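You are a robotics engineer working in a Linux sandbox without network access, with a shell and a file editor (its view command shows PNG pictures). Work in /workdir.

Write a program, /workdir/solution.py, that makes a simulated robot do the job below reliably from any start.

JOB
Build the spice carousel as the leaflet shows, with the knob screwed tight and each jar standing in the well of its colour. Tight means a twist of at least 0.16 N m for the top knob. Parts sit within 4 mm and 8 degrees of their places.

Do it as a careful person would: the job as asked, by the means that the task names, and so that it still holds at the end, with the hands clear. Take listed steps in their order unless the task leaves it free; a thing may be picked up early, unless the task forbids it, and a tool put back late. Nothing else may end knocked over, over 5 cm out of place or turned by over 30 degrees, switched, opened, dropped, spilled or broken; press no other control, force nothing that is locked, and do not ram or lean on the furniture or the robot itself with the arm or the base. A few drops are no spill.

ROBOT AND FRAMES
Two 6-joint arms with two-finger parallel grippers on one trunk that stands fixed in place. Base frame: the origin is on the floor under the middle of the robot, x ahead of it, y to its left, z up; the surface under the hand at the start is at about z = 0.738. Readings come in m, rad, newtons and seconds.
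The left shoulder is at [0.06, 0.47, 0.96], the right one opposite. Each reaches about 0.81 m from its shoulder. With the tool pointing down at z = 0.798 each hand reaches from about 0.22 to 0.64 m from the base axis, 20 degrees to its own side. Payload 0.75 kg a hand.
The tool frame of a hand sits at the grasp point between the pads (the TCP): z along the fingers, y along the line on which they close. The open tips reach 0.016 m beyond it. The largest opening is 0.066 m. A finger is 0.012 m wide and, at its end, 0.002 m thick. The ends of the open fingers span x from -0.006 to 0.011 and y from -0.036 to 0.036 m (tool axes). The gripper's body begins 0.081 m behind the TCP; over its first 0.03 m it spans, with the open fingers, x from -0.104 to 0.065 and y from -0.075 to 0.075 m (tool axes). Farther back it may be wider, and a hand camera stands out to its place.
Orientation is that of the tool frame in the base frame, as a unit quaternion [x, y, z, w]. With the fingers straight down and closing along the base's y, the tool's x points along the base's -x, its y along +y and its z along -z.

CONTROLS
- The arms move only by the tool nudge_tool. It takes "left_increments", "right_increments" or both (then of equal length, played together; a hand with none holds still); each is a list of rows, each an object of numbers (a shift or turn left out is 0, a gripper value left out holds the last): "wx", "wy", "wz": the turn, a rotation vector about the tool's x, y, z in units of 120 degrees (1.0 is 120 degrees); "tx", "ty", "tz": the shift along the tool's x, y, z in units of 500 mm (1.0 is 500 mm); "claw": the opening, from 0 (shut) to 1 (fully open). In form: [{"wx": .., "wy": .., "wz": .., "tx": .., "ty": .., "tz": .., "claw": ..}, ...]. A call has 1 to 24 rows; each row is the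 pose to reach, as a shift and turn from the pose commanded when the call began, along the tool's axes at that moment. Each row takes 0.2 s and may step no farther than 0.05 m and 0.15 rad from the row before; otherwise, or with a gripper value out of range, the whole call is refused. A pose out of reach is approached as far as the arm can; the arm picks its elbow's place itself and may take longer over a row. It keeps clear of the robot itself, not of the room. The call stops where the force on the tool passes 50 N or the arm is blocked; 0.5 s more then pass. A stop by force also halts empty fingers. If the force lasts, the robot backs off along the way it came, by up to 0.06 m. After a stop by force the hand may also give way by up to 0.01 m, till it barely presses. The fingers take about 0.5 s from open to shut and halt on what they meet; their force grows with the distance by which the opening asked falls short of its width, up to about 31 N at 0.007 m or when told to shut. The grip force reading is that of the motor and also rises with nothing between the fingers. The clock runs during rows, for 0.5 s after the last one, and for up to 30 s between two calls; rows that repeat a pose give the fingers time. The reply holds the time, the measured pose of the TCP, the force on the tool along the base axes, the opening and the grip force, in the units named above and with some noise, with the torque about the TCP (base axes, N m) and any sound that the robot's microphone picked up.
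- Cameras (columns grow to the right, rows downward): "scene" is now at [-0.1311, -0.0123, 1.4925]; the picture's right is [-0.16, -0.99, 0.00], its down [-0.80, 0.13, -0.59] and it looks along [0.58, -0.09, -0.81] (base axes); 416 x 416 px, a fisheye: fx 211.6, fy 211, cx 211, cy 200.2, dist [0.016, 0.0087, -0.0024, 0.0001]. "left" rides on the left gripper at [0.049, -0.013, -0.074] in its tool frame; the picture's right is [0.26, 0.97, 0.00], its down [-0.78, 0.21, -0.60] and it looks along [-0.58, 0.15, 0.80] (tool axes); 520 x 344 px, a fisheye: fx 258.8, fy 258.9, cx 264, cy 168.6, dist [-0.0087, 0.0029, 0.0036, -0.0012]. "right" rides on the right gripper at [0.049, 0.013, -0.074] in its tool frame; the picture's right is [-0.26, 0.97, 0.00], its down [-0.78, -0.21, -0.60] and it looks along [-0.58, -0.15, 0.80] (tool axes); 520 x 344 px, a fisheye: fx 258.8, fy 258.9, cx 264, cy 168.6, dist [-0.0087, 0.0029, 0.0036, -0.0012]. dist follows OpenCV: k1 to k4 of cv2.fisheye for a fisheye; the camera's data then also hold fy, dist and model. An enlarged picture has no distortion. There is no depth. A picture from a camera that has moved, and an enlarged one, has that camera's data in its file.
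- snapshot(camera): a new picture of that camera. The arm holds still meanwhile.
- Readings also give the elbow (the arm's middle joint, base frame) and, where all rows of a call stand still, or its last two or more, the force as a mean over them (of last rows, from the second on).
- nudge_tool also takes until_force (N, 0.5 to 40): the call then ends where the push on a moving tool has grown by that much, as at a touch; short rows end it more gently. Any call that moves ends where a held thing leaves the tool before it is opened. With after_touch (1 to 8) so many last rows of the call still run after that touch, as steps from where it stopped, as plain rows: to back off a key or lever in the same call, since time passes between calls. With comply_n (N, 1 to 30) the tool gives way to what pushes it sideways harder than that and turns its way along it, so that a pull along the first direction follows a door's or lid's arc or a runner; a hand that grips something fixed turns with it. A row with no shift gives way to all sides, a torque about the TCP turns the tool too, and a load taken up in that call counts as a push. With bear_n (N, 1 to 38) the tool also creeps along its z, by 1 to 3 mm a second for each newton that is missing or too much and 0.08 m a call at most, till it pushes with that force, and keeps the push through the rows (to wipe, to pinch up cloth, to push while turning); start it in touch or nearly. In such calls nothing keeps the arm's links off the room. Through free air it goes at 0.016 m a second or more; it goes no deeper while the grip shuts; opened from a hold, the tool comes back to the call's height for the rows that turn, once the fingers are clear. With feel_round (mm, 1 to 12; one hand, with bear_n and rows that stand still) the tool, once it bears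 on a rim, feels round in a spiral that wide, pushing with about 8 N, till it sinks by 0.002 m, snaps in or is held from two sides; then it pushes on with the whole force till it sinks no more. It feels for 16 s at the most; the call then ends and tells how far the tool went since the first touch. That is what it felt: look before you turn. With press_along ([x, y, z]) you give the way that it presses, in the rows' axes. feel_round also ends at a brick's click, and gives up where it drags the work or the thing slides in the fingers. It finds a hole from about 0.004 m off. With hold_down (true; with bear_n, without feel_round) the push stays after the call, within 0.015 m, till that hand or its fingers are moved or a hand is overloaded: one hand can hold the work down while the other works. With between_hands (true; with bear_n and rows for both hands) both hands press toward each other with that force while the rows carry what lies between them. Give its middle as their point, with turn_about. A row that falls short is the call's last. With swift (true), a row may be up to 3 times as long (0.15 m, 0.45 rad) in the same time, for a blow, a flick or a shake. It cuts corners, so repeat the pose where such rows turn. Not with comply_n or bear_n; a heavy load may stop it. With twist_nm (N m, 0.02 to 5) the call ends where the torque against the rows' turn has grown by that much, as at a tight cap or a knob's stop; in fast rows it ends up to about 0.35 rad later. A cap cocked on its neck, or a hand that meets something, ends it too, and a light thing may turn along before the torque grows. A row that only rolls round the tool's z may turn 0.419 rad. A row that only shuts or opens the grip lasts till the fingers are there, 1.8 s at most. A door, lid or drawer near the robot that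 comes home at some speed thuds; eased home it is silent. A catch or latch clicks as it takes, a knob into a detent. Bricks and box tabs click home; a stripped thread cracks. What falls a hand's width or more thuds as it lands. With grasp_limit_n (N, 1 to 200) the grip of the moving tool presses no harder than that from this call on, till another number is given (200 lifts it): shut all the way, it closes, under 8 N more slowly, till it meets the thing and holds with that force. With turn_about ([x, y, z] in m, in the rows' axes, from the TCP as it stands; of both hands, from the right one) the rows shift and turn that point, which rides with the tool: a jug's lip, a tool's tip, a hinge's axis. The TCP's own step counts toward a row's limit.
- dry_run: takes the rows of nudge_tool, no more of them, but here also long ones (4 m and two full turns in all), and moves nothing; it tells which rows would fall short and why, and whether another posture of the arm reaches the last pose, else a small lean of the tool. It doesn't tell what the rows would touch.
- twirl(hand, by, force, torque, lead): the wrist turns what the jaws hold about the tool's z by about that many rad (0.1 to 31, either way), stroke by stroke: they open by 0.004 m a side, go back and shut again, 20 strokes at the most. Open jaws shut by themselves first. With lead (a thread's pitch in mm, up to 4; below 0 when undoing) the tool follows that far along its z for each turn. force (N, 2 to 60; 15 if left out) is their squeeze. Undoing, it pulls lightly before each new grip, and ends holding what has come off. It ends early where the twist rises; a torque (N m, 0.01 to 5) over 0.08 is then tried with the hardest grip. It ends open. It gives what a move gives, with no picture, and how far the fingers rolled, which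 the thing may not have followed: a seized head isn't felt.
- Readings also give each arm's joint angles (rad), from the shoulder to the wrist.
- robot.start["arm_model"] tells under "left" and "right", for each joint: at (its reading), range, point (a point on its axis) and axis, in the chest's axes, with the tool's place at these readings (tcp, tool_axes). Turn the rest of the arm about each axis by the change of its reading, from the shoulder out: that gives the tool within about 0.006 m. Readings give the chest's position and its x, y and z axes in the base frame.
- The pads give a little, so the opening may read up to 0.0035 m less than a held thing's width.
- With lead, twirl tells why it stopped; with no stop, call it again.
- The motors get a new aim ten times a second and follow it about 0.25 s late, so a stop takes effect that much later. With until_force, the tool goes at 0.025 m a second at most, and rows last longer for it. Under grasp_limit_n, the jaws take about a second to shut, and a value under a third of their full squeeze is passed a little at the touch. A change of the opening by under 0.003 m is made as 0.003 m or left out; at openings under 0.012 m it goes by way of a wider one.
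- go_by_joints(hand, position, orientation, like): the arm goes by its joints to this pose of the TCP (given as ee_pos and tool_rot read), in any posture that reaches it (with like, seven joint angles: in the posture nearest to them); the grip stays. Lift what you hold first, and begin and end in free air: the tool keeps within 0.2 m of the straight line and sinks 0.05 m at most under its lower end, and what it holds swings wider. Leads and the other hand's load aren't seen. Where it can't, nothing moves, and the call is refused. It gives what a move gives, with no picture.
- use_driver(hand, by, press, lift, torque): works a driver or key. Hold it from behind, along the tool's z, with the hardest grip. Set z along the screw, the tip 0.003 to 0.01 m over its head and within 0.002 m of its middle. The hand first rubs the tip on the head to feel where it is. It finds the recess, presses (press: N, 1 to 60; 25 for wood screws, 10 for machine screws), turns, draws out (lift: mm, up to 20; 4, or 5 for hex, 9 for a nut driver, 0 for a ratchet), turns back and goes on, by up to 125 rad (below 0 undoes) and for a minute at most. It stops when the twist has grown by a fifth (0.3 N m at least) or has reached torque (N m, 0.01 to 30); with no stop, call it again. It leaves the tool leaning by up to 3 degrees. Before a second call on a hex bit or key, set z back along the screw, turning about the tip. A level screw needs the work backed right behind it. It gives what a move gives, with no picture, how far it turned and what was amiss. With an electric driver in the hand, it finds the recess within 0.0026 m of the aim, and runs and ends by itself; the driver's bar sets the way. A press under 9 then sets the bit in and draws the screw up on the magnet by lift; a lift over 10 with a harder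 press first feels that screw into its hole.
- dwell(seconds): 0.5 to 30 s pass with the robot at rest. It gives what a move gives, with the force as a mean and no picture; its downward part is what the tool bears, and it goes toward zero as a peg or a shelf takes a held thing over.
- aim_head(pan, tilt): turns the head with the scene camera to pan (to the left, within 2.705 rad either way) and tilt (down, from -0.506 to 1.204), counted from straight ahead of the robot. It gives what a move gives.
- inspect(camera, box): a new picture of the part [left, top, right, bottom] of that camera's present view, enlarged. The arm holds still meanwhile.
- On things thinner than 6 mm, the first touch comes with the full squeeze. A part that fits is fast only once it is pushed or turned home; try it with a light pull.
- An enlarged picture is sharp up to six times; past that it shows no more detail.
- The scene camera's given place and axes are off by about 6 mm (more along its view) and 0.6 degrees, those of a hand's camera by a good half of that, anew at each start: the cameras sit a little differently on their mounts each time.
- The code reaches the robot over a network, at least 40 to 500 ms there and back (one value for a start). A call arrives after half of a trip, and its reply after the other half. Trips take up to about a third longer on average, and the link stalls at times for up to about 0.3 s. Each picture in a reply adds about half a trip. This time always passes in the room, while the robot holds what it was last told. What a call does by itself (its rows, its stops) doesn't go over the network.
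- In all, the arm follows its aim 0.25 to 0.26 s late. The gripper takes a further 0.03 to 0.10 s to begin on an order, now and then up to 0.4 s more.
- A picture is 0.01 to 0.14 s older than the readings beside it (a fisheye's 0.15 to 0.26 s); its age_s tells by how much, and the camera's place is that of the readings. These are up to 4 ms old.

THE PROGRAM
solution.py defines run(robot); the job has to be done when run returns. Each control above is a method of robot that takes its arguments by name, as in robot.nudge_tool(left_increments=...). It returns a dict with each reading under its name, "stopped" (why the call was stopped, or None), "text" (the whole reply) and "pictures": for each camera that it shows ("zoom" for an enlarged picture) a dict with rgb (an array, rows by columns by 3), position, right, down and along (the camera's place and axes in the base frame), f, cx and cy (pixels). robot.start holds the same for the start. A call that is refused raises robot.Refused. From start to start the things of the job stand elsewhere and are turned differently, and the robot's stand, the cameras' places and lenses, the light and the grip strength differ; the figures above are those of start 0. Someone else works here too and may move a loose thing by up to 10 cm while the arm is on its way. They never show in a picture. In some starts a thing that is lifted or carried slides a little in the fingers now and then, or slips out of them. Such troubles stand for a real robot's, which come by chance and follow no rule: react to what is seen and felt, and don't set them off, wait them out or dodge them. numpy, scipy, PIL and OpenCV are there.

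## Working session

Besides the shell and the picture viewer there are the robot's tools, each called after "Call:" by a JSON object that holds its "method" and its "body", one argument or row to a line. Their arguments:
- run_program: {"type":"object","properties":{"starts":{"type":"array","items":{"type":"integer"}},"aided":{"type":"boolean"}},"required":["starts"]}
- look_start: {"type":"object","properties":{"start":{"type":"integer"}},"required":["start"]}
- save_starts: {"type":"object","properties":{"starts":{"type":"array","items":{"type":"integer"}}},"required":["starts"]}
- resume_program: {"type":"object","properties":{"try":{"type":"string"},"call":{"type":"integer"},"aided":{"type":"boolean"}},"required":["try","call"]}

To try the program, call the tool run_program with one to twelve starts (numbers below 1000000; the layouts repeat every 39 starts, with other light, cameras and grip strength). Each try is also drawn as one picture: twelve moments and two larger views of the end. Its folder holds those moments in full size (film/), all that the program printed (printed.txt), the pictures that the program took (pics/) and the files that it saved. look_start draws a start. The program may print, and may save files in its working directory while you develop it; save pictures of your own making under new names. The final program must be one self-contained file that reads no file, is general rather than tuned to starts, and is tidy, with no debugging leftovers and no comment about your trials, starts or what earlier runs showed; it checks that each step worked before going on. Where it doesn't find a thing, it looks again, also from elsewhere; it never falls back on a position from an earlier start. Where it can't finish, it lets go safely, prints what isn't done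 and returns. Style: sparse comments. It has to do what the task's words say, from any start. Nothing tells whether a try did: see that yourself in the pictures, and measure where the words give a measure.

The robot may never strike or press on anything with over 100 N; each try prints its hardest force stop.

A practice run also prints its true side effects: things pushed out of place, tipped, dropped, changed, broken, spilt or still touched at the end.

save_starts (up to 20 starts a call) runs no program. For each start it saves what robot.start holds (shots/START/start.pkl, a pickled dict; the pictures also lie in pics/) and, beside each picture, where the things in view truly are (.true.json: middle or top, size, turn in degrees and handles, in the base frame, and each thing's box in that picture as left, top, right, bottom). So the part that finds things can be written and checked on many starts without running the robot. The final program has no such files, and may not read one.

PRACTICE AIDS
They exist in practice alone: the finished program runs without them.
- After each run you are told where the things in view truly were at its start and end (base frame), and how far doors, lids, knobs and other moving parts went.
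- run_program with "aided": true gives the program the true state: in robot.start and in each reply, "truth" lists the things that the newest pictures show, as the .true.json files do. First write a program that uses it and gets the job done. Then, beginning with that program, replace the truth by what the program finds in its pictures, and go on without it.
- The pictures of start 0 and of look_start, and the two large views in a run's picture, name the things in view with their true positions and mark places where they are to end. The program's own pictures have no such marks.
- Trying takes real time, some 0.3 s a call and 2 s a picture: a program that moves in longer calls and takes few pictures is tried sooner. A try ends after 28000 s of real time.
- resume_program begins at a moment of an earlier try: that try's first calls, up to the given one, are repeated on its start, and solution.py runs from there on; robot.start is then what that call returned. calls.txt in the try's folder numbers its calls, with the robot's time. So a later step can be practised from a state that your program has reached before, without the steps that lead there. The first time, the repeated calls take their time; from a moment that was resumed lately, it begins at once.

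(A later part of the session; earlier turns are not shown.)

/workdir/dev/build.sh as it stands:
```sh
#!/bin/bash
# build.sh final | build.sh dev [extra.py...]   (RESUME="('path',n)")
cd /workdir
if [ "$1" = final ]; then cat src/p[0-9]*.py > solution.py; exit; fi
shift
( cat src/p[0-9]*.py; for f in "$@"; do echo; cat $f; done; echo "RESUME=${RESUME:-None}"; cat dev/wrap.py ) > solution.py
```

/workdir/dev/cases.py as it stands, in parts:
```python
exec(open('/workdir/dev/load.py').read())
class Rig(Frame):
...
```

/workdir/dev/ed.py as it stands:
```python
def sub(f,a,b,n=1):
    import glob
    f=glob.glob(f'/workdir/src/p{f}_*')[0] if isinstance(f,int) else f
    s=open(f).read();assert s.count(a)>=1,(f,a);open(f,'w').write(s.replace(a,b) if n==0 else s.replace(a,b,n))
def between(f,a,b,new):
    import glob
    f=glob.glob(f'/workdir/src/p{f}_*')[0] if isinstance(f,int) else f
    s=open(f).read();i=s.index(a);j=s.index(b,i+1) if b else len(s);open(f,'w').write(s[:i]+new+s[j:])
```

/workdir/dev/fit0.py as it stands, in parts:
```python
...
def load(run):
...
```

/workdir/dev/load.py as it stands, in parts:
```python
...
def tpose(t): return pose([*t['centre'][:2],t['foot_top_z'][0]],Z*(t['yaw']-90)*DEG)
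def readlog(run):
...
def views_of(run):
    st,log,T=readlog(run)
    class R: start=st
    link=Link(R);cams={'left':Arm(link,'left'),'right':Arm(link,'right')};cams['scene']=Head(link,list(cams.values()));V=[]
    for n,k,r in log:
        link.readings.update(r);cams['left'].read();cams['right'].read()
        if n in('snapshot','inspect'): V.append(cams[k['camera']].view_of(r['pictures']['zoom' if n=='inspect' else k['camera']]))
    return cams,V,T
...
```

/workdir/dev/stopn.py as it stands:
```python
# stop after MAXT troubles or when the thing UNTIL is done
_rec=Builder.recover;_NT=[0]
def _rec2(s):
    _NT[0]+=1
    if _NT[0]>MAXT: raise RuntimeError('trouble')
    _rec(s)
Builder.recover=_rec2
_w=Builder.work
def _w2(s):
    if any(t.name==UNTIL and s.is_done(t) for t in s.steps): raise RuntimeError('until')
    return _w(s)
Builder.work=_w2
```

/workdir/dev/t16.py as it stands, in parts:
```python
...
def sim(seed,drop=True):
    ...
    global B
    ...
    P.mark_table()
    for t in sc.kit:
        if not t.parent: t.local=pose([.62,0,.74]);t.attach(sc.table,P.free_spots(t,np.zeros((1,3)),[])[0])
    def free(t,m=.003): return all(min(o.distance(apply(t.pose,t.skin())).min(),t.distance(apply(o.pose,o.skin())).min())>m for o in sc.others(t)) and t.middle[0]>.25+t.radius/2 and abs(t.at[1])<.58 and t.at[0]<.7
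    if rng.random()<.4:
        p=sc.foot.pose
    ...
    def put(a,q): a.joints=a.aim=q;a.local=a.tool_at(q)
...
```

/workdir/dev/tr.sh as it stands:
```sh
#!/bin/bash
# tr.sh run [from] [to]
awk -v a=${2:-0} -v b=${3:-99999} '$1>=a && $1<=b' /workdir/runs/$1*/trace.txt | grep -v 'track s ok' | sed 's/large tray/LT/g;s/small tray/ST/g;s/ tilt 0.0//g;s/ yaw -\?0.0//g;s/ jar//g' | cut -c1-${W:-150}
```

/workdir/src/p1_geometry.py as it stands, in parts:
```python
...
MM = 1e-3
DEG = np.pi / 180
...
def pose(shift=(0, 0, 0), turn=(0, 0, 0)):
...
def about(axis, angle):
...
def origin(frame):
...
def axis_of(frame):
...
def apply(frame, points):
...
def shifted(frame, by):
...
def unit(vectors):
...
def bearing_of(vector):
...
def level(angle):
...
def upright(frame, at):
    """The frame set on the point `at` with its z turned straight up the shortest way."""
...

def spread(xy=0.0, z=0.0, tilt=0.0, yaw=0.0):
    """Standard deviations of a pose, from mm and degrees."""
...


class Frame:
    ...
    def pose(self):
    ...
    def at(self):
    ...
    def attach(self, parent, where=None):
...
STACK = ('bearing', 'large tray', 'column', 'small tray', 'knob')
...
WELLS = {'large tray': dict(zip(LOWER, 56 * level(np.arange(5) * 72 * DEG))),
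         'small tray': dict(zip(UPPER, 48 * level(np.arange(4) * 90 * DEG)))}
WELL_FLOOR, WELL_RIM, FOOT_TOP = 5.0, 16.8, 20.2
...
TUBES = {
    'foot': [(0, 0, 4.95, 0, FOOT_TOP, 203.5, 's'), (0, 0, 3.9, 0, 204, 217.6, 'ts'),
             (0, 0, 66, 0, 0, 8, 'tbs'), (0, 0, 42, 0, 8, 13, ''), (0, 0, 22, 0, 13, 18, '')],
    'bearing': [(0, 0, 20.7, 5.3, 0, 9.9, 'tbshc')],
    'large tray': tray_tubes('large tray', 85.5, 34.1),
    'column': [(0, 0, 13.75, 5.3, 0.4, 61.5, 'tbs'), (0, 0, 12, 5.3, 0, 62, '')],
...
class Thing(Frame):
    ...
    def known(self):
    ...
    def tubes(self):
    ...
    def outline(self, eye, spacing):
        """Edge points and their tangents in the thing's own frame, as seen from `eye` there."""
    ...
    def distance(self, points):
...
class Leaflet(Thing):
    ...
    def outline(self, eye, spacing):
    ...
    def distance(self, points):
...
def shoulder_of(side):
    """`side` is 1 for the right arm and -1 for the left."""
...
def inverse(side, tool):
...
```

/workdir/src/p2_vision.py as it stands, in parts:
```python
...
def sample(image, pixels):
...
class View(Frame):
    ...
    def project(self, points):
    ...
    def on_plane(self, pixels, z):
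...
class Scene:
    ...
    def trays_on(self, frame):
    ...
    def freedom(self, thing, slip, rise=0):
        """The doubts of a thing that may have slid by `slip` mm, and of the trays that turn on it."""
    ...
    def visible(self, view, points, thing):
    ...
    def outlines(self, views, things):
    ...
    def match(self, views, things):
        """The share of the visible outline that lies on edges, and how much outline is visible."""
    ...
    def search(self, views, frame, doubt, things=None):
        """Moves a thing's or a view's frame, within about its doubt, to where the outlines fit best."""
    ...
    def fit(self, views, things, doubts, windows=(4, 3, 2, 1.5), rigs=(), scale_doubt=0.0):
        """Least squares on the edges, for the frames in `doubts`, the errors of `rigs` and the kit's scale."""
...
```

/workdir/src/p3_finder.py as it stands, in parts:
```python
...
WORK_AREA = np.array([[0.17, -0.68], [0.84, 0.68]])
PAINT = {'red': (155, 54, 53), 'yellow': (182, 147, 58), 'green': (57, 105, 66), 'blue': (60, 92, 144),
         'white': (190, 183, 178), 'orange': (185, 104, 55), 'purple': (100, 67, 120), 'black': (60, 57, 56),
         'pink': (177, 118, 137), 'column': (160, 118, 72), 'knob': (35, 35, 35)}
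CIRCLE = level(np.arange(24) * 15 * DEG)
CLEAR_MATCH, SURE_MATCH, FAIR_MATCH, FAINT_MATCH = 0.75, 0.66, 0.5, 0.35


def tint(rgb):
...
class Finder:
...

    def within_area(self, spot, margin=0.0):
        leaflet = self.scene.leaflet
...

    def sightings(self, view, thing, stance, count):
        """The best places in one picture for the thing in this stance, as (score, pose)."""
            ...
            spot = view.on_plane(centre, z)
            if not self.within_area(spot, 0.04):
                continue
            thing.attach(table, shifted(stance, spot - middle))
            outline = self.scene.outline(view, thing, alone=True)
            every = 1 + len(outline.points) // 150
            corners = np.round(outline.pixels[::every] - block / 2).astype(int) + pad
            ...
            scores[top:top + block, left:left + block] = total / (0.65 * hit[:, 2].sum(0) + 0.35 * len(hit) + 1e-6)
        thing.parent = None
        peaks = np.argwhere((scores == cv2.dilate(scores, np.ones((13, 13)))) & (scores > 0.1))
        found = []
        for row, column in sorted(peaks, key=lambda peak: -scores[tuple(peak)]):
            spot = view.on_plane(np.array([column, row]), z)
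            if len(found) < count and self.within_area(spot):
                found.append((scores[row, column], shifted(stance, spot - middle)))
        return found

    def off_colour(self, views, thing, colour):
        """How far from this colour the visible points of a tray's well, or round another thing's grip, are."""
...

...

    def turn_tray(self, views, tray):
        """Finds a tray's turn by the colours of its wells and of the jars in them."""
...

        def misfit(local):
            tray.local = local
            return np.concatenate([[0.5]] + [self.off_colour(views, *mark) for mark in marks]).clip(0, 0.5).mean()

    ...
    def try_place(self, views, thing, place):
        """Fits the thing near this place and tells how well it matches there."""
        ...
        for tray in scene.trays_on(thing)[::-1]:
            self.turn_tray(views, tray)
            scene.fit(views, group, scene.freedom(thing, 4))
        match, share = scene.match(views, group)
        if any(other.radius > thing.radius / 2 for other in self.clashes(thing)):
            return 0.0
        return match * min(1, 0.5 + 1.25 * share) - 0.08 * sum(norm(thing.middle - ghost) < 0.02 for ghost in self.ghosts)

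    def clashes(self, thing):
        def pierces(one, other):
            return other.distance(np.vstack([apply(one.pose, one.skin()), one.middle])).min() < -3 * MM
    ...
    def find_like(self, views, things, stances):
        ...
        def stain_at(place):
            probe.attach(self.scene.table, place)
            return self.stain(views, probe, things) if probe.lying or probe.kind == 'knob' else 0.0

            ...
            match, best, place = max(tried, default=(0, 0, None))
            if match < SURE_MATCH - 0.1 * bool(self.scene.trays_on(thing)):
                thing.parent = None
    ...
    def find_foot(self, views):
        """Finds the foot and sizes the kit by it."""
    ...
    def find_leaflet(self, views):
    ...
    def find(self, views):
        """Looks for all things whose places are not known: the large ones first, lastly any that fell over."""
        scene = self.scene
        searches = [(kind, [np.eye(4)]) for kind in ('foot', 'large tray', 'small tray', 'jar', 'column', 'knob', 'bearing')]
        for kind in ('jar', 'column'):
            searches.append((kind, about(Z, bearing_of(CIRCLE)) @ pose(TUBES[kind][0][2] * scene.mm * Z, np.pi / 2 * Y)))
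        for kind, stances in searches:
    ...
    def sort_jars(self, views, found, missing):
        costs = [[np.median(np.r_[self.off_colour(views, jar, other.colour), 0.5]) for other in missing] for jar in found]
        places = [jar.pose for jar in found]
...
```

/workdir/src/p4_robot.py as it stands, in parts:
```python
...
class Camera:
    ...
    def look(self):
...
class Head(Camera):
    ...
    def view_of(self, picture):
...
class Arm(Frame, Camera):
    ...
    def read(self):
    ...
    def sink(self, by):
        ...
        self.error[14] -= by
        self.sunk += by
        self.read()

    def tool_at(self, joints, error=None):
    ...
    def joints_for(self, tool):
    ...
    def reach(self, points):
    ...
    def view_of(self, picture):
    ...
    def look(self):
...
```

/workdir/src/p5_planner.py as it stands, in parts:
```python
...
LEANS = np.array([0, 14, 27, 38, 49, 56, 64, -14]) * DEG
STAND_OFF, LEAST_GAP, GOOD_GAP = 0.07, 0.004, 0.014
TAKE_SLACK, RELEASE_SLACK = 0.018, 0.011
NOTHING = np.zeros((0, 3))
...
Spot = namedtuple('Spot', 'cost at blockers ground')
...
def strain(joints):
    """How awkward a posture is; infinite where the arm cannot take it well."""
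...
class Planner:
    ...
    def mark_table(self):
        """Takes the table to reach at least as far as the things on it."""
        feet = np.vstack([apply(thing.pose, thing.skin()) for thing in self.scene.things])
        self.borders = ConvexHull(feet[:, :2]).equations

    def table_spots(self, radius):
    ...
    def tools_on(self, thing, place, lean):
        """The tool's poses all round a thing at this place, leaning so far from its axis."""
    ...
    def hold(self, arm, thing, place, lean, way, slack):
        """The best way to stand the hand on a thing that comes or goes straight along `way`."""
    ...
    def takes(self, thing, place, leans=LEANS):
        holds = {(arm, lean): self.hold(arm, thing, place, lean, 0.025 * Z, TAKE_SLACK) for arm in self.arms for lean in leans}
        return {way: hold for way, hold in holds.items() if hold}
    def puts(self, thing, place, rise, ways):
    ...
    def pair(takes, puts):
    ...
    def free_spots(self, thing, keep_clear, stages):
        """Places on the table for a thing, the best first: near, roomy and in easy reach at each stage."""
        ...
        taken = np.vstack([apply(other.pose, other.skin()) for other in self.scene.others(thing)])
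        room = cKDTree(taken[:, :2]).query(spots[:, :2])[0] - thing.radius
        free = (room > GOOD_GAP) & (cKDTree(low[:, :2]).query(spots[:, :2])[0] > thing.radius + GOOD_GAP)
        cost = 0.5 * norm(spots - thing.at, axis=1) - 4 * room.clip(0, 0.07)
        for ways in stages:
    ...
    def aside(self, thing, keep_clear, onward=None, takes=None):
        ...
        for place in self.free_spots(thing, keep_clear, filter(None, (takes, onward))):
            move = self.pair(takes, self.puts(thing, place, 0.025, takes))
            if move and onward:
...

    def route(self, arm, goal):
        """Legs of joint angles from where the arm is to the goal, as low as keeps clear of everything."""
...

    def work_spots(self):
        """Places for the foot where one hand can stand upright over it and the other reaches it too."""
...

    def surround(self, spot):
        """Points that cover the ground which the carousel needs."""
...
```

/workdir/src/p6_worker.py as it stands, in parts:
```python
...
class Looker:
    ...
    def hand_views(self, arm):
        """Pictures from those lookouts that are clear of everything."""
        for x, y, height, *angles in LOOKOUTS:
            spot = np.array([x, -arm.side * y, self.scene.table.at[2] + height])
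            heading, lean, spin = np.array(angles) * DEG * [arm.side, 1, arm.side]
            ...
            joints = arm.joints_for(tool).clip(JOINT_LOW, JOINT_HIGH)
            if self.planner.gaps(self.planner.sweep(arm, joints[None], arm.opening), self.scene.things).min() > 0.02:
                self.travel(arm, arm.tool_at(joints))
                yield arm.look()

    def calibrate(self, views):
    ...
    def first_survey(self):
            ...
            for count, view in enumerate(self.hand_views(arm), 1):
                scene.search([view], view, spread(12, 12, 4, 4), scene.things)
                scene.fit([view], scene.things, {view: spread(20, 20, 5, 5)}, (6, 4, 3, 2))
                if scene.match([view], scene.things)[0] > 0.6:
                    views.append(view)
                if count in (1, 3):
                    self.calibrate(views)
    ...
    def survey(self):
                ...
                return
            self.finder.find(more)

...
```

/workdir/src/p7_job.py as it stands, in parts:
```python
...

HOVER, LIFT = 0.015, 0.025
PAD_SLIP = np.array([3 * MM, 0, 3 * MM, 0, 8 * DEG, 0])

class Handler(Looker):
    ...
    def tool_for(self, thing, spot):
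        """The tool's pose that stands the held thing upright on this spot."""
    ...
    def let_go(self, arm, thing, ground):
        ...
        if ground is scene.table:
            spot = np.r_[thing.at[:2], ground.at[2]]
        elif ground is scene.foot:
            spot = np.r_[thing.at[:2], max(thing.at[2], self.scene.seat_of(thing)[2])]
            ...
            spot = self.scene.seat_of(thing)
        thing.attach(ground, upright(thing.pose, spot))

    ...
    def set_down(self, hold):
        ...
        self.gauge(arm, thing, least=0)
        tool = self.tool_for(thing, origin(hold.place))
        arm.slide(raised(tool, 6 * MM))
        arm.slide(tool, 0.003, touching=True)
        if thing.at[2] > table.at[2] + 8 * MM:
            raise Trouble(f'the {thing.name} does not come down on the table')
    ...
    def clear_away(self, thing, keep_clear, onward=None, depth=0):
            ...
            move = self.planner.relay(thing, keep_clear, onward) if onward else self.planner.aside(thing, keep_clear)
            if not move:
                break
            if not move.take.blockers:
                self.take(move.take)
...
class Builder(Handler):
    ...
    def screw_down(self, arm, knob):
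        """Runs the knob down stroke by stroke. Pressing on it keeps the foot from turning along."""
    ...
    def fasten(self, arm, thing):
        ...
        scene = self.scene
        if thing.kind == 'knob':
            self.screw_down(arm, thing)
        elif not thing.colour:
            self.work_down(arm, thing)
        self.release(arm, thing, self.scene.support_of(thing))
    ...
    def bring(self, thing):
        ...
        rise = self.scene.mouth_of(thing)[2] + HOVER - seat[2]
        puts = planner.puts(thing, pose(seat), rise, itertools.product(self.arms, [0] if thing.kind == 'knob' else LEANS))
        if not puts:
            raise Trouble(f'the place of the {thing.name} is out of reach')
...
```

```bash
cd /workdir && python3 - <<'E'
exec(open('dev/ed.py').read())
between(3,"    def off_colour(","    def turn_tray",'''    def off_colour(self, views, thing, *colours):
        """How far from each colour the visible points of a tray's well, or round another thing's grip, are."""
        if thing.kind in WELLS:
            marks = (WELLS[thing.kind][colours[0]] + 23.5 * CIRCLE + WELL_RIM * Z) * self.scene.mm
        else:
            marks = thing.grip_width / 2 * CIRCLE + thing.tubes[0, 4:].mean() * Z
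        marks = apply(thing.pose, marks)
        seen = [sample(view.image, view.project(marks))[self.scene.visible(view, marks, thing)] for view in views]
        return np.array([norm(tint(np.vstack(seen)) - tint(PAINT[colour]), axis=1) for colour in colours])

    def stain(self, views, thing, models):
        """By how much a thing fails to show the colour of any of these, as a shadow or another part would."""
        colours = {model.colour or model.kind for model in models} & set(PAINT)
        offs = self.off_colour(views, thing, *colours) if colours else np.zeros(0)
        return max(np.median(offs, 1).min() - 0.22, 0) if offs.size else 0.0

''')
sub(3,"[self.off_colour(views, *mark) for mark","[self.off_colour(views, *mark)[0] for mark")
sub(3,"self.off_colour(views, jar, other.colour), 0.5]","self.off_colour(views, jar, other.colour)[0], 0.5]")
sub(3," if probe.lying or probe.kind == 'knob' else 0.0","")
sub(3,"""= 0.75, 0.66, 0.5, 0.35
""","""= 0.75, 0.66, 0.5, 0.35
FIND_MATCH = {'foot': 0.62, 'large tray': 0.56, 'small tray': 0.56, 'jar': 0.75, 'column': 0.8, 'knob': 0.7, 'bearing': 0.66}
""")
sub(3,"if match < SURE_MATCH - 0.1 * bool(self.scene.trays_on(thing)):","if match < FIND_MATCH[thing.kind]:")
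sub(3,"for kind in ('foot', 'large tray', 'small tray', 'jar', 'column', 'knob', 'bearing')]","for kind in FIND_MATCH]")
sub(3,"""        found = []
        for row, column in sorted(peaks, key=lambda peak: -scores[tuple(peak)]):
            spot = view.on_plane(np.array([column, row]), z)
            if len(found) < count and self.within_area(spot):
                found.append((scores[row, column], shifted(stance, spot - middle)))
        return found
""","""        peaks = peaks[np.argsort(-scores[tuple(peaks.T)])]
        spots = view.on_plane(peaks[:, ::-1], z)
        free = self.within_area(spots)
        for other in self.scene.things:
            free &= (other.distance(spots) > 0.4 * thing.grip_width) | (other.radius < thing.radius / 2)
        return [(scores[tuple(peaks[k])], shifted(stance, spots[k] - middle)) for k in np.flatnonzero(free)[:count]]
""")
between(3,"    def within_area","    def sightings",'''    def within_area(self, spots, margin=0.0):
        leaflet = self.scene.leaflet
        inside = (abs(spots[:, :2] - spots[:, :2].clip(*WORK_AREA)) <= margin).all(1)
        return inside & (leaflet.distance(spots) > -margin) if leaflet.known else inside

''')
sub(3,"self.within_area(spot, 0.04):","self.within_area(spot[None], 0.04)[0]:")
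sub(6,"""                yield arm.look()
""","""                view = arm.look()
                scene.search([view], view, spread(12, 12, 4, 4), scene.things)
                scene.fit([view], scene.things, {view: spread(20, 20, 5, 5)}, (6, 4, 3, 2))
                if scene.match([view], scene.things)[0] > 0.6:
                    yield view
""")
sub(6,'''        """Pictures from those lookouts that are clear of everything."""
''','''        """Pictures from those lookouts that are clear of everything, lined up with the things known."""
        scene = self.scene
''')
sub(6,"self.scene.table.at[2] + height])","scene.table.at[2] + height])")
sub(6,"arm.opening), self.scene.things).min()","arm.opening), scene.things).min()")
sub(6,"""                scene.search([view], view, spread(12, 12, 4, 4), scene.things)
                scene.fit([view], scene.things, {view: spread(20, 20, 5, 5)}, (6, 4, 3, 2))
                if scene.match([view], scene.things)[0] > 0.6:
                    views.append(view)
""","""                views.append(view)
""")
sub(6,"self.finder.find(more)","self.finder.find(views + more)")
sub(5,"for thing in self.scene.things])\n        self.borders","for thing in self.scene.things if not thing.lying])\n        self.borders")
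E
cat > dev/tfind.py <<'E'
# first find on the first eight zoom pictures of each log
exec(open('/workdir/dev/load.py').read())
for r in sys.argv[1:]:
    st,log,T=readlog(r)
    class R: start=st
    B=Builder(R);V=[];t0=time.time()
    for n,k,rep in log:
        B.link.readings.update(rep);[a.read() for a in B.arms]
        if n=='snapshot' and k['camera']=='scene': wide=B.head.view_of(rep['pictures']['scene'])
        if n=='inspect': V.append(B.head.view_of(rep['pictures']['zoom']))
        if len(V)==8: break
    f,sc=B.finder,B.scene
    ok=f.find_foot(V);f.find_leaflet([wide]+V);f.find(V)
    print(r,ok,sc.leaflet.known,'%.0fs'%(time.time()-t0),*[f'{t.name} '+('WRONG' if t.known else 'missing') for t in sc.kit if not t.known or t.name in T and norm((t.middle-T[t.name]['centre'])[:2])>.035],flush=True)
E
export OMP_NUM_THREADS=1; cd runs; A=$(ls -d 011_*); B=$(ls -d 036_start[457] 037_* 029_*); cd ..; python3 dev/tfind.py $A > /tmp/x.txt 2>&1 & python3 dev/tfind.py $B 2>&1 | tail -12; wait; tail -11 /tmp/x.txt
```

```text
    for _, place in self.sightings(views[0], leaflet, np.eye(4), 8):
                    ~~~~~~~~~~~~~~^^^^^^^^^^^^^^^^^^^^^^^^^^^^^^^^^
  File "/workdir/src/p3_finder.py", line 67, in sightings
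    free &= (other.distance(spots) > 0.4 * thing.grip_width) | (other.radius < thing.radius / 2)
                                           ^^^^^^^^^^^^^^^^
  File "/workdir/src/p1_geometry.py", line 177, in grip_width
    return 2 * self.tubes[0, 2]
               ^^^^^^^^^^
  File "/workdir/src/p1_geometry.py", line 165, in tubes
    return self.shape * self.scale
           ^^^^^^^^^^
AttributeError: 'Leaflet' object has no attribute 'shape'
                    ~~~~~~~~~~~~~~^^^^^^^^^^^^^^^^^^^^^^^^^^^^^^^^^
  File "/workdir/src/p3_finder.py", line 67, in sightings
    free &= (other.distance(spots) > 0.4 * thing.grip_width) | (other.radius < thing.radius / 2)
                                           ^^^^^^^^^^^^^^^^
  File "/workdir/src/p1_geometry.py", line 177, in grip_width
    return 2 * self.tubes[0, 2]
               ^^^^^^^^^^
  File "/workdir/src/p1_geometry.py", line 165, in tubes
    return self.shape * self.scale
           ^^^^^^^^^^
AttributeError: 'Leaflet' object has no attribute 'shape'
```

```bash
cd /workdir && python3 - <<'E'
exec(open('dev/ed.py').read())
sub(3,"> 0.4 * thing.grip_width)","> 0.01)")
E
export OMP_NUM_THREADS=1; cd runs; A=$(ls -d 011_*); B=$(ls -d 036_start[457] 037_* 029_*); cd ..; python3 dev/tfind.py $A > /tmp/x.txt 2>&1 & python3 dev/tfind.py $B 2>&1 | tail -12; wait; tail -11 /tmp/x.txt
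```

```text
029_start0 True False 13s
029_start1 True False 13s
036_start4 True False 13s
036_start5 True False 13s
036_start7 True False 13s
037_start10 True True 13s
037_start2 True False 13s
037_start3 True False 13s
037_start6 True False 13s
037_start8 True False 28s large tray missing small tray missing blue jar missing black jar missing
037_start9 True False 13s
011_start51 True True 31s large tray missing white jar missing
011_start52 True False 13s
011_start53 True False 13s
011_start55 True True 13s
011_start57 True False 13s small tray missing
011_start59 True True 14s
011_start62 True False 13s
011_start66 True False 13s
011_start70 True False 29s small tray missing white jar missing
011_start75 True False 13s
```

```bash
cd /workdir && python3 - <<'E'
exec(open('dev/ed.py').read())
sub(3,"""            outline = self.scene.outline(view, thing, alone=True)
""","""            outline, thing.parent = self.scene.outline(view, thing, alone=True), None
""")
sub(3,"""        thing.parent = None
        peaks =""","""        peaks =""")
sub('dev/tfind.py',"    print(r,ok,","""    for t in sc.kit:
        if not t.known and t.name in T:
            off=sc.foot.middle-T['foot']['centre'];p=shifted(tpose(T[t.name]),off);p[2,3]=sc.table.at[2];print('   ',t.name,'%.2f'%f.try_place(V,t,p),'st %.2f'%f.stain(V,t,[t]),'scale %.3f'%(sc.foot.scale/(T['foot']['size'][2]/.2179)),T['foot']['foot_top_z'][0]);t.parent=None
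    print(r,ok,""")
E
export OMP_NUM_THREADS=1; cd runs; A=$(ls -d 011_*); B=$(ls -d 036_start[457] 037_* 029_*); cd ..; python3 dev/tfind.py $A > /tmp/x.txt 2>&1 & python3 dev/tfind.py $B 2>&1 | tail -22; wait; tail -21 /tmp/x.txt
```

```text
029_start0 True True 14s
029_start1 True True 13s
036_start4 True True 14s
036_start5 True True 14s
036_start7 True True 14s bearing WRONG
037_start10 True True 14s
037_start2 True True 15s
037_start3 True True 15s
037_start6 True True 15s
    large tray 0.49 st 0.00 scale 1.035 0.746
    small tray 0.74 st 0.00 scale 1.035 0.746
    blue jar 0.71 st 0.00 scale 1.035 0.746
    black jar 0.79 st 0.00 scale 1.035 0.746
037_start8 True True 32s large tray missing small tray missing blue jar missing black jar missing
037_start9 True True 14s
    large tray 0.79 st 0.00 scale 0.985 0.737
    white jar 0.88 st 0.00 scale 0.985 0.737
011_start51 True True 31s large tray missing white jar missing
011_start52 True True 14s
011_start53 True True 14s bearing WRONG
011_start55 True True 14s
    small tray 0.77 st 0.00 scale 1.009 0.75
011_start57 True True 15s small tray missing
011_start59 True True 15s
011_start62 True True 15s
011_start66 True True 15s
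011_start70 True True 14s
011_start75 True True 14s
```

```bash
cd /workdir && cat > /tmp/a.py <<'E'
src=open('/workdir/dev/tfind.py').read().replace("    ok=f.find_foot","""    tp=f.try_place
    def tp2(v,t,p):
        m=tp(v,t,p)
        if t.kind==K[r]: print('  try',t.name,origin(p),t.at,'%.2f'%m,'%.2f %.1f'%sc.match(v,[t]),T[t.name]['centre'])
        return m
    f.try_place=tp2
    ok=f.find_foot""")
K={'011_start51':'large tray','011_start57':'small tray','011_start53':'bearing','036_start7':'bearing'}
import sys;sys.argv[1:]=K
exec(src)
E
python3 /tmp/a.py
```

```text
  try large tray [0.5  0.27 0.74] [0.5  0.27 0.74] 0.54 0.54 3.2 [0.516, 0.281, 0.755]
  try large tray [ 0.52 -0.35  0.74] [ 0.52 -0.36  0.74] 0.32 0.32 3.1 [0.516, 0.281, 0.755]
  try large tray [ 0.53 -0.35  0.74] [ 0.53 -0.35  0.74] 0.35 0.35 3.1 [0.516, 0.281, 0.755]
  try large tray [ 0.31 -0.15  0.74] [ 0.31 -0.15  0.74] 0.09 0.09 1.1 [0.516, 0.281, 0.755]
  try large tray [0.5  0.27 0.74] [0.5  0.27 0.74] 0.79 0.79 3.2 [0.516, 0.281, 0.755]
    large tray 0.79 st 0.00 scale 0.985 0.737
    white jar 0.88 st 0.00 scale 0.985 0.737
011_start51 True True 31s large tray missing white jar missing
  try small tray [ 0.6  -0.26  0.74] [ 0.6  -0.26  0.74] 0.52 0.52 2.7 [0.59, -0.253, 0.786]
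  try small tray [0.48 0.03 0.74] [0.48 0.03 0.74] 0.14 0.14 3.0 [0.59, -0.253, 0.786]
  try small tray [ 0.45 -0.28  0.74] [ 0.45 -0.28  0.74] 0.14 0.14 3.1 [0.59, -0.253, 0.786]
  try small tray [ 0.52 -0.55  0.74] [ 0.53 -0.55  0.74] 0.13 0.13 1.7 [0.59, -0.253, 0.786]
  try small tray [ 0.6  -0.25  0.74] [ 0.6  -0.25  0.74] 0.77 0.77 2.7 [0.59, -0.253, 0.786]
    small tray 0.77 st 0.00 scale 1.009 0.75
011_start57 True True 14s small tray missing
  try bearing [0.31 0.08 0.74] [0.31 0.08 0.74] 0.74 0.74 1.3 [0.302, 0.08, 0.751]
  try bearing [0.3  0.07 0.74] [0.3  0.08 0.74] 0.37 0.37 1.3 [0.302, 0.08, 0.751]
  try bearing [ 0.33 -0.25  0.74] [ 0.33 -0.25  0.74] 0.91 1.00 0.3 [0.302, 0.08, 0.751]
  try bearing [ 0.57 -0.11  0.74] [ 0.57 -0.11  0.74] 0.93 1.00 0.3 [0.302, 0.08, 0.751]
011_start53 True True 14s bearing WRONG
  try bearing [ 0.61 -0.11  0.74] [ 0.61 -0.11  0.74] 0.85 0.85 2.0 [0.62, -0.102, 0.739]
  try bearing [ 0.36 -0.35  0.74] [ 0.36 -0.34  0.74] 1.00 1.00 0.4 [0.62, -0.102, 0.739]
  try bearing [0.29 0.22 0.74] [0.29 0.22 0.74] 0.25 0.25 1.4 [0.62, -0.102, 0.739]
  try bearing [0.28 0.12 0.74] [0.27 0.12 0.74] 0.16 0.16 1.0 [0.62, -0.102, 0.739]
036_start7 True True 14s bearing WRONG
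```

```bash
cd /workdir && python3 - <<'E'
exec(open('dev/ed.py').read())
sub(3,"""            self.turn_tray(views, tray)
""","""            self.turn_tray(views, tray)
            scene.search(views, thing, scene.freedom(thing, 3)[thing])
""")
sub(3,"""        match, share = scene.match(views, group)
        if any(other.radius > thing.radius / 2 for other in self.clashes(thing)):
            return 0.0
        return match * min(1, 0.5 + 1.25 * share) - 0.08 * sum(norm(thing.middle - ghost) < 0.02 for ghost in self.ghosts)
""","""        if any(other.radius > thing.radius / 2 for other in self.clashes(thing)):
            return 0.0
        share = max((outline.share for _, _, outline in scene.outlines(views, group)), default=0)
        haunts = sum(norm(thing.middle - ghost) < 0.02 for ghost in self.ghosts)
        return scene.match(views, group)[0] * min(1, 0.3 + 1.5 * share) - 0.08 * haunts
""")
E
export OMP_NUM_THREADS=1; cd runs; A=$(ls -d 011_*); B=$(ls -d 036_start[457] 037_* 029_*); cd ..; python3 dev/tfind.py $A > /tmp/x.txt 2>&1 & python3 dev/tfind.py $B 2>&1 | grep -v 'True True ..s$'; wait; cat /tmp/x.txt| grep -v 'True True ..s$'
cat > /tmp/a.py <<'E'
exec(open('/workdir/dev/load.py').read())
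for z in(.94,.96,.98,1.0,1.02):
    r=np.arange(.4,.62,.002);q=inverse(1,pose(shoulder_of(1)*[1,1,0]+np.outer(r,X)+z*Z,np.tile(np.pi*Y,(len(r),1))));ok=np.isfinite(strain(q));print(z,r[ok].max(),q[ok][-1])
E
python3 /tmp/a.py; W=190 dev/tr.sh 037_start6 311 400 | grep -v 'settle\|review' | tail -22 | cut -c1-170
```

```text
    blue jar 0.71 st 0.00 scale 1.035 0.746
037_start8 True True 33s blue jar missing
0.94 0.5740000000000002 [0.   0.95 0.44 0.   1.75 0.  ]
0.96 0.5660000000000002 [0.   0.9  0.47 0.   1.77 0.  ]
0.98 0.5600000000000002 [0.   0.88 0.43 0.   1.82 0.  ]
1.0 0.5520000000000002 [0.   0.85 0.43 0.   1.86 0.  ]
1.02 0.5420000000000001 [0.   0.8  0.45 0.   1.89 0.  ]
350   slide [-4.4 -5.2 -0.] F [7.7 -4.3 17.5] 19.0 h 26.2 |T [-5.5 -1.4 1.3] 2
351   slide [-4.6 -5.2 0.1] F [7.4 -3.5 19.8] 21.0 h 26.1 |T [-5.4 -1.4 1.2] 2
352   slide [-4.7 -5.2 -0.1] F [8.3 -3.2 23.3] 23.0 h 26.1 |T [-5.2 -1.5 1.2] 2
353   slide [-4.6 -5.6 0.1] F [9.6 -7.6 23.8] 25.0 h 26.1 |T [-5.3 -1.1 1.2] 2
354   slide [-4.8 -5.7 0.1] F [11.5 -6.3 27.5] 27.0 h 26.0 |T [-4.1 -1. 1.1] 2
356   track l ok m 0.75 sh 0.8 ; bearing [0.4 -0.5 -0.2] tilt 1.6 h 25.7 |T [-3.8 -1.4 0.8] 2
363  track l+s ok m 0.75 sh 3.4 ; foot [1.5 6.2 -0.] h -0.0 |T [-3.4 2.4 0.6] 0 ; bearing [1.5 6.2 3.3] h 31.3 |T [-3.4 3.4 6.4] 2
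363  TROUBLE the bearing is not seen in its place
363 recover
365  slide [0.1 0.1 -1.5] F [8.5 -6.3 -6.1]
365  survey
376 bring bearing
376  grip bearing right lean 49 at [0.358, -0.028, 0.769] cost 1.9
382   track r ok m 0.70 sh 1.5 ; foot [0.2 -0.6 0.] h -0.0 |T [-3.7 2. 0.6] 0
387   track r ok m 0.68 sh 1.4 ; foot [0.3 -0.4 -0.] h -0.0 |T [-3.4 1.6 0.6] 0
391   shut 0.042 33.2
391  work_down right bearing
392   slide [-0.7 -0.4 -11.7] F [-12.9 -18. 21.3] h 30.8 |T [-2.7 2.1 5.9] 3
393   slide [-0.4 0.4 1.5] F [-6.7 -3.6 8.9] 4.0 h 28.8 |T [-3. 2.2 5.9] 2
394   slide [0.2 0.1 1.] F [-5.3 -1.4 12.2] 8.0 h 25.8 |T [-3.6 2.5 5.9] 0
395   slide [-0. -0.8 0.1] F [-3.8 0.3 17.5] 12.0 h 22.7 |T [-3.4 3.4 2.8] 0
397   track r ok m 0.78 sh 0.7 ; bearing [0.4 -1.4 -1.9] tilt 0.5 h 20.8 |T [-3.2 2.1 0.9] 0
```

```bash
cd /workdir && python3 - <<'E'
exec(open('dev/ed.py').read())
between(5,"    def work_spots(","    def surround",'''    def stands_over(self, arm, spot):
        """Whether the hand could stand upright over the rod here, with some reach to spare."""
        over = spot + 0.025 * unit((spot - arm.shoulder) * [1, 1, 0]) + (self.scene.foot.height + HOVER) * Z
        return np.isfinite(strain(arm.joints_for(self.tools_on(self.scene.parts['knob'], pose(over), 0)))).mean() > 0.5

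    def work_spots(self):
        """Places for the foot where one hand can turn the knob and the other reaches the rod too."""
        scene, foot, options = self.scene, self.scene.foot, []
        spots = np.vstack([foot.at, self.table_spots(foot.radius - 0.01)])
        for spot in spots[scene.leaflet.distance(spots) > 0.1] if scene.leaflet.known else spots:
            near, far = sorted(self.arms, key=lambda arm: arm.reach(spot))
            if far.reach(spot) > 0.66 or not self.stands_over(near, spot):
                continue
            ground = np.vstack([*np.linspace(foot.at, spot, 20)[:, None] + foot.radius * CIRCLE, self.surround(spot)])
            blockers = [other for other in filter(self.loose, scene.kit) if other.distance(ground).min() < 0.01]
            cost = norm(spot - foot.at) + 2.5 * far.reach(spot) + 0.08 * (near.reach(scene.parts['knob'].at) > 0.7)
            cost += sum(0.03 + other.radius + self.hemmed_in[other] for other in blockers)
            options.append(Spot(cost, spot, blockers, ground))
        return sorted(options, key=lambda option: option.cost)

''')
sub(7,"HOVER, LIFT = 0.015, 0.025\n","")
sub(5,"TAKE_SLACK, RELEASE_SLACK =","HOVER, LIFT = 0.015, 0.025\nTAKE_SLACK, RELEASE_SLACK =")
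sub(5,"lean, 0.025 * Z, TAKE","lean, LIFT * Z, TAKE")
sub(5,"place, 0.025, takes","place, LIFT, takes")
E
cat > /tmp/a.py <<'E'
import sys;__name__='x'
exec(open('/workdir/dev/t16.py').read())
PATIENCE=1
for s in map(int,sys.argv[1:]):
    left,o,n=sim(s);P=B.planner;sc=B.scene
    for t in P.hemmed_in:
        tk=P.takes(t,t.pose)
        print(s,bool(left),t.name,t.middle,'axis',axis_of(t.pose),'foot',sc.foot.at,[(a.name[0],round(l/DEG),len(h.blockers)) for (a,l),h in tk.items()],'ACROSS',[(a.name[0],round(l/DEG),len(h.blockers)) for (a,l),h in P.takes(t,t.pose,np.array([77,90,105,120])*DEG).items()])
        if tk: print('   ',[(origin(p)[:2].round(2).tolist(),[len(h.blockers) for h in P.puts(t,p,LIFT,tk).values()]) for p in P.free_spots(t,P.surround(sc.foot.at),[tk])])
E
export OMP_NUM_THREADS=1;python3 /tmp/a.py 73 75 76 66 34 27 0 4 > /tmp/x.txt 2>&1 & python3 /tmp/a.py 5 7 17 32 36 49 51 67; wait; cat /tmp/x.txt
```

```text
(no output)
```

```bash
cd /workdir && sed -i 's/^    for t in P.hemmed_in:/    print(s,len(left),[x for x in o if x[0]=="<"][:3])\n    for t in P.hemmed_in:/' /tmp/a.py; time python3 /tmp/a.py 73 5
```

```text
73 14 ['<the orange jar has left the hand>', '<the bearing has left the hand>']
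5 14 ['<the knob has left the hand>', '<DROP [0.51 0.04]>']
real	0m3.773s
user	0m3.865s
sys	0m0.041s
```

```bash
cd /workdir && python3 - <<'E'
exec(open('dev/ed.py').read())
sub(4,"""        self.sunk += by
        self.read()
""","""        self.sunk += by
        self.local = self.tool_at(self.joints)
""")
E
sed -i '/print(s,len(left)/d' /tmp/a.py
export OMP_NUM_THREADS=1;python3 /tmp/a.py 73 75 76 66 34 27 0 4 > /tmp/x.txt 2>&1 & python3 /tmp/a.py 5 7 17 32 36 49 51 67; wait; cat /tmp/x.txt
```

```text
5 True purple jar [0.51 0.04 0.76] axis [0.93 0.37 0.  ] foot [0.44 0.1  0.74] [] ACROSS [('l', 77, 0), ('l', 90, 0), ('r', 120, 1)]
7 True orange jar [ 0.45 -0.16  0.75] axis [-0.64  0.77  0.  ] foot [ 0.39 -0.06  0.73] [] ACROSS [('r', 105, 0), ('r', 120, 0)]
17 True green jar [0.41 0.17 0.76] axis [-0.76 -0.66  0.  ] foot [0.36 0.04 0.74] [] ACROSS [('l', 77, 0), ('l', 90, 0), ('l', 105, 0), ('l', 120, 0)]
32 True green jar [0.37 0.14 0.76] axis [-0.9   0.44  0.  ] foot [ 0.34 -0.03  0.74] [] ACROSS [('l', 77, 0), ('l', 90, 0), ('l', 105, 0), ('l', 120, 0)]
36 True green jar [0.34 0.12 0.76] axis [-0.76 -0.64  0.  ] foot [ 0.35 -0.02  0.74] [] ACROSS [('l', 90, 0), ('l', 105, 0), ('l', 120, 0)]
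49 True orange jar [ 0.48 -0.06  0.76] axis [0.86 0.52 0.  ] foot [0.39 0.05 0.74] [] ACROSS [('r', 105, 0), ('r', 120, 0)]
67 True column [0.39 0.06 0.76] axis [-0.99 -0.11  0.  ] foot [ 0.33 -0.02  0.74] [] ACROSS []
73 True column [0.63 0.02 0.74] axis [-1.   -0.01  0.  ] foot [ 0.35 -0.03  0.73] [] ACROSS []
75 True purple jar [ 0.33 -0.22  0.76] axis [-0.8  0.6  0. ] foot [ 0.35 -0.03  0.74] [] ACROSS [('r', 90, 0), ('r', 105, 0), ('r', 120, 0)]
76 True orange jar [ 0.6  -0.02  0.76] axis [0.02 1.   0.  ] foot [ 0.35 -0.03  0.74] [] ACROSS []
66 True purple jar [ 0.63 -0.04  0.76] axis [0.53 0.85 0.  ] foot [ 0.35 -0.04  0.74] [] ACROSS []
34 True purple jar [ 0.54 -0.09  0.75] axis [-0.72  0.69  0.  ] foot [0.35 0.03 0.73] [] ACROSS [('r', 90, 0), ('r', 105, 0), ('r', 120, 0)]
27 True knob [0.42 0.17 0.75] axis [-0.  0.  1.] foot [ 0.35 -0.03  0.74] [('l', 0, 0), ('l', 14, 0), ('l', 27, 0), ('l', 38, 0), ('l', 49, 0), ('l', 56, 0), ('l', -14, 0)] ACROSS []
    [([0.42, 0.15], [0, 0, 0, 0, 0, 0, 0]), ([0.37, 0.17], [0, 0, 0, 0, 0, 0, 0]), ([0.47, 0.12], [0, 0, 0, 0, 0, 0, 0]), ([0.52, 0.15], [0, 0, 0, 0, 0, 0, 0]), ([0.36, 0.23], [0, 0, 0, 0, 0, 0, 0]), ([0.55, 0.18], [0, 0, 0, 0, 0, 0, 0]), ([0.34, 0.14], [0, 0, 0, 0, 0, 0, 0]), ([0.37, 0.3], [0, 0, 0, 0, 0, 0, 0]), ([0.58, 0.23], [0, 0, 0, 0, 0, 0, 0]), ([0.59, 0.15], [0, 0, 0, 0, 0, 0]), ([0.57, 0.29], [0, 0, 0, 0, 0, 1, 0]), ([0.61, 0.27], [0, 0, 0, 0, 0, 0, 0])]
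0 True column [ 0.43 -0.14  0.75] axis [0.83 0.55 0.  ] foot [ 0.35 -0.06  0.74] [] ACROSS []
4 True black jar [0.43 0.08 0.76] axis [ 0.45 -0.89  0.  ] foot [ 0.36 -0.03  0.73] [] ACROSS []
```

```bash
cd /workdir && cat > /tmp/b.py <<'E'
import sys;__name__='x'
exec(open('/workdir/dev/t16.py').read())
PATIENCE=1
left,o,n=sim(27);P=B.planner;sc=B.scene;t=sc.parts['knob'];tk=P.takes(t,t.pose);on={(B.arms[1],0):0}
print([(x.name,x.at[:2].round(2).tolist()) for x in sc.things if x.parent is sc.table])
for p in P.free_spots(t,P.surround(sc.foot.at),[tk,on]): print(origin(p)[:2],[a.reach(origin(p)).round(2) for a in B.arms],[(round(l/DEG),len(h.blockers)) for (a,l),h in P.puts(t,p,LIFT,tk).items()],[(a.name,len(h.blockers)) for (a,l),h in P.takes(t,p,[0]).items()])
E
python3 /tmp/b.py | sed 's/np.float64//g'
```

```text
[('foot', [0.35, -0.03]), ('knob', [0.42, 0.17]), ('orange jar', [0.51, 0.41]), ('purple jar', [0.54, 0.04]), ('black jar', [0.46, 0.25]), ('pink jar', [0.4, 0.42]), ('leaflet', [0.69, 0.0])]
[ 0.33 -0.2 ] [(0.72), (0.38)] [] [('right', 0)]
[ 0.47 -0.12] [(0.72), (0.54)] [] [('right', 0)]
[ 0.37 -0.18] [(0.72), (0.43)] [] [('right', 0)]
[ 0.42 -0.15] [(0.72), (0.48)] [] [('right', 0)]
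[ 0.51 -0.08] [(0.71), (0.59)] [] []
[ 0.51 -0.15] [(0.77), (0.55)] [] [('right', 0)]
[ 0.41 -0.21] [(0.77), (0.44)] [] [('right', 0)]
[ 0.46 -0.19] [(0.77), (0.49)] [] [('right', 0)]
[ 0.36 -0.24] [(0.77), (0.38)] [] [('right', 0)]
[ 0.48 -0.03] [(0.66), (0.61)] [(38, 1), (49, 1), (56, 1)] []
[ 0.54 -0.12] [(0.76), (0.6)] [] []
[0.34 0.1 ] [(0.46), (0.63)] [(14, 0), (27, 0), (38, 0), (49, 0), (56, 0), (-14, 0)] []
```

```bash
cd /workdir && python3 - <<'E'
exec(open('dev/ed.py').read())
sub(1,"""def spread(""",'''def laid(at, heading):
    """A frame on the point `at` whose z lies level along this heading."""
    return pose(at) @ about(Z, heading) @ about(Y, np.pi / 2)


def spread(''')
sub(3,"about(Z, bearing_of(CIRCLE)) @ pose(TUBES[kind][0][2] * scene.mm * Z, np.pi / 2 * Y)","laid(TUBES[kind][0][2] * scene.mm * Z, bearing_of(CIRCLE))")
sub(5,"STAND_OFF, LEAST","CROSSWISE = np.array([77, 90, 105, 120, 135]) * DEG\nSTAND_OFF, LEAST")
sub(5,"""    def route(""",'''    def lay_anew(self, thing, keep_clear):
        """A move that lays a fallen thing down again where it can be stood up."""
        takes = self.takes(thing, thing.pose, CROSSWISE)
        for spot, heading in itertools.product(self.free_spots(thing, keep_clear, []), bearing_of(CIRCLE[::3])):
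            place = laid(origin(spot) + thing.radius * Z - thing.height / 2 * level(heading), heading)
            move = self.pair(takes, self.puts(thing, place, LIFT, takes))
            if move and not move.put.blockers and len(self.takes(thing, place)) > 1:
                return move
        return None

    def route(''')
sub(5,"""        room = cKDTree(taken[:, :2]).query(spots[:, :2])[0] - thing.radius
        free = (room > GOOD_GAP) & (cKDTree(low[:, :2]).query(spots[:, :2])[0] > thing.radius + GOOD_GAP)
""","""        room, leeway = (cKDTree(points[:, :2]).query(spots[:, :2])[0] - (thing.bulk if thing.lying else thing.radius)
                        for points in (taken, low))
        free = np.minimum(room, leeway) > GOOD_GAP
""")
sub(5,""" + 0.08 * (near.reach(scene.parts['knob'].at) > 0.7)
""",""" + 0.15 * (near.reach(knob.at) > max(far.reach(knob.at), 0.58))
""")
sub(5,"scene, foot, options = self.scene, self.scene.foot, []","scene, foot, knob, options = self.scene, self.scene.foot, self.scene.parts['knob'], []")
sub(7,"""            if not move:
                break
            if not move.take""","""            move = move or thing.lying and self.planner.lay_anew(thing, keep_clear)
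            if not move:
                break
            if not move.take""")
sub(7,"""        tool = self.tool_for(thing, origin(hold.place))
""","""        tool = hold.tool if thing.lying else self.tool_for(thing, origin(hold.place))
""")
sub(7,"if thing.at[2] > table.at[2] + 8 * MM:","if thing.at[2] > origin(hold.place)[2] + 8 * MM:")
sub(7,"""            spot = np.r_[thing.at[:2], ground.at[2]]
""","""            spot = np.r_[thing.at[:2], ground.at[2] + thing.radius * thing.lying]
""")
sub(7,"""        thing.attach(ground, upright(thing.pose, spot))""","""        thing.attach(ground, laid(spot, bearing_of(axis_of(thing.pose))) if thing.lying else upright(thing.pose, spot))""")
sub(7,"""        puts = planner.puts(thing, pose(seat), rise, itertools.product(self.arms, [0] if thing.kind == 'knob' else LEANS))
""","""        screwing = thing.kind == 'knob' and (thing.parent is scene.foot or not planner.hemmed_in[thing])
        puts = planner.puts(thing, pose(seat), rise, itertools.product(self.arms, [0] if screwing else LEANS))
""")
sub(7,"""        if thing.kind == 'knob':
            self.screw_down(arm, thing)
        elif not thing.colour:
""","""        if thing.kind == 'knob' and self.hold.lean == 0:
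            self.screw_down(arm, thing)
        elif thing.kind in STACK[:-1]:
""")
E
export OMP_NUM_THREADS=1;python3 dev/t16.py 73 75 76 66 34 27 0 4 74 8 > /tmp/x.txt 2>&1 & python3 dev/t16.py 5 7 17 32 36 49 51 67 6 23; wait; cat /tmp/x.txt; cat dev/rb.sh dev/resume.py dev/snap.py
```

```text
32 ok 23 [ 0.34 -0.03] grel14 <DROP [0.37 0.14]> pinl14 <the left arm finds no free way>
51 ok 24 [0.35 0.04] whir38 <the right arm finds no free way> coll27 <DROP [ 0.49 -0.01]>
67 FAIL 11 [ 0.33 -0.02] coll27 <DROP [0.39 0.06]> <there is no way to move the column>
6 FAIL 14 [0.35 0.03] <DROP [0.46 0.05]> <there is no way to move the purple jar>
takes 18.7 24
76 FAIL 14 [ 0.35 -0.03] orar38 <DROP [ 0.6  -0.02]> <there is no way to move the orange jar>
27 ok 20 [ 0.35 -0.03] smar14 <there is no way to move the knob> purl27 <DROP [0.51 0.06]>
0 FAIL 10 [ 0.35 -0.06] colr27 <DROP [ 0.43 -0.14]> <there is no way to move the column>
8 FAIL 0 [ 0.56 -0.02] <there is no way to move the knob>
takes 15.8 21
#!/bin/bash
# rb.sh state upset [extra...]
cd /workdir; echo "STATE='$1';UPSET=$2" > /tmp/state.py; shift; shift; dev/build.sh dev dev/trace.py /tmp/state.py dev/resume.py "$@"
# continue from a saved state (STATE, UPSET)
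import pickle as _pk2
def _load(s,S):
    sc=s.scene;fr={None:None,'table':sc.table,**{t.name:t for t in sc.kit+[sc.leaflet]+s.arms}}
    sc.set_scale(S['scale']);sc.table.local=S['table'];s.head.error=S['head'];s.planner.borders=S['borders'];s.work_spot=S['work_spot'];s.knob_twist=S.get('knob_twist',0.0)
    for n,(p,l) in S['things'].items(): fr[n].parent,fr[n].local=fr[p],l
    for a in s.arms: vars(a).update(S['arms'][a.name]);a.aim_known=bool(a.aim_known);vars(a.lag).update(S['lags'][a.name]);a.read()
    h=S['hold'];s.hold=h and Hold(0,fr[h[0]],fr[h[1]],*h[2:],[],NOTHING)
_init3=Builder.__init__
def _init4(s,r):
    S=_pk2.load(open(f'/workdir/dev/states/{STATE}.pkl','rb'));r.start=S['readings'];r.truth=S['truth'];_init3(s,r);_load(s,S)
Builder.__init__=_init4
_work=Builder.work
def _work2(s):
    global UPSET
    if UPSET: UPSET=False;raise Trouble('resumed')
    return _work(s)
Builder.work=_work2
# snap.py run call [call...] : saves the program's state after that call
import sys
exec(open('/workdir/dev/replay.py').read())
def state_of(B,G):
    sc=B.scene;nm=lambda f: None if f is None else 'table' if f is sc.table else f.name
    h=B.hold
    return dict(things={t.name:(nm(t.parent),t.local.copy()) for t in sc.kit+[sc.leaflet]},scale=sc.foot.scale,table=sc.table.local.copy(),
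        arms={a.name:{k:np.copy(getattr(a,k)) for k in('error','aim','ways','aim_known')} for a in B.arms},lags={a.name:{k:np.copy(v) for k,v in vars(a.lag).items()} for a in B.arms},head=B.head.error.copy(),
        borders=B.planner.borders,work_spot=B.work_spot,knob_twist=getattr(B,'knob_twist',0.0),hold=h and (h.thing.name,h.arm.name,h.lean,h.tool,h.place),
        readings={**B.link.readings,'pictures':G['REC'].start['pictures']},truth=dict(G['REC'].truth))
def snap(run,calls,hook=None):
    import os
    src=open(f'/workdir/runs/{run}/solution.py').read();G={'__name__':'sol'};os.chdir('/tmp');exec(compile(src,'sol','exec'),G)
    old=pickle.load(open(f'/workdir/runs/{run}/log.pkl','rb'))
    class R:
        start=old[0]
        class Refused(Exception): pass
        def __getattr__(s,n):
            def f(**k):
                i=len(G['REC'].log)
                if i in calls: pickle.dump(state_of(G['B'],G),open(f'/workdir/dev/states/{run}_{i}.pkl','wb'));print('saved',i)
                if i>=max(calls): raise _Stop()
                assert old[1][i][0]==n
                if isinstance(old[1][i][2],str): raise s.Refused(old[1][i][2])
                return old[1][i][2]
            return f
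    G['REC']=G['_Rec'](R());G['HOOK']=hook
    try: G['_run'](G['REC'])
    except _Stop: pass
    except RuntimeError:
        i=len(G['REC'].log);pickle.dump(state_of(G['B'],G),open(f'/workdir/dev/states/{run}_{i}.pkl','wb'));print('saved at end',i)
    os.chdir('/workdir');return G
if __name__=='__main__' and len(sys.argv)>2: snap(sys.argv[1],[int(a) for a in sys.argv[2:]])
```

```bash
cd /workdir && dev/build.sh dev dev/trace.py /tmp/o.py dev/stopn.py; cat /tmp/o.py
```

```text
MAXT=5;UNTIL=''
```

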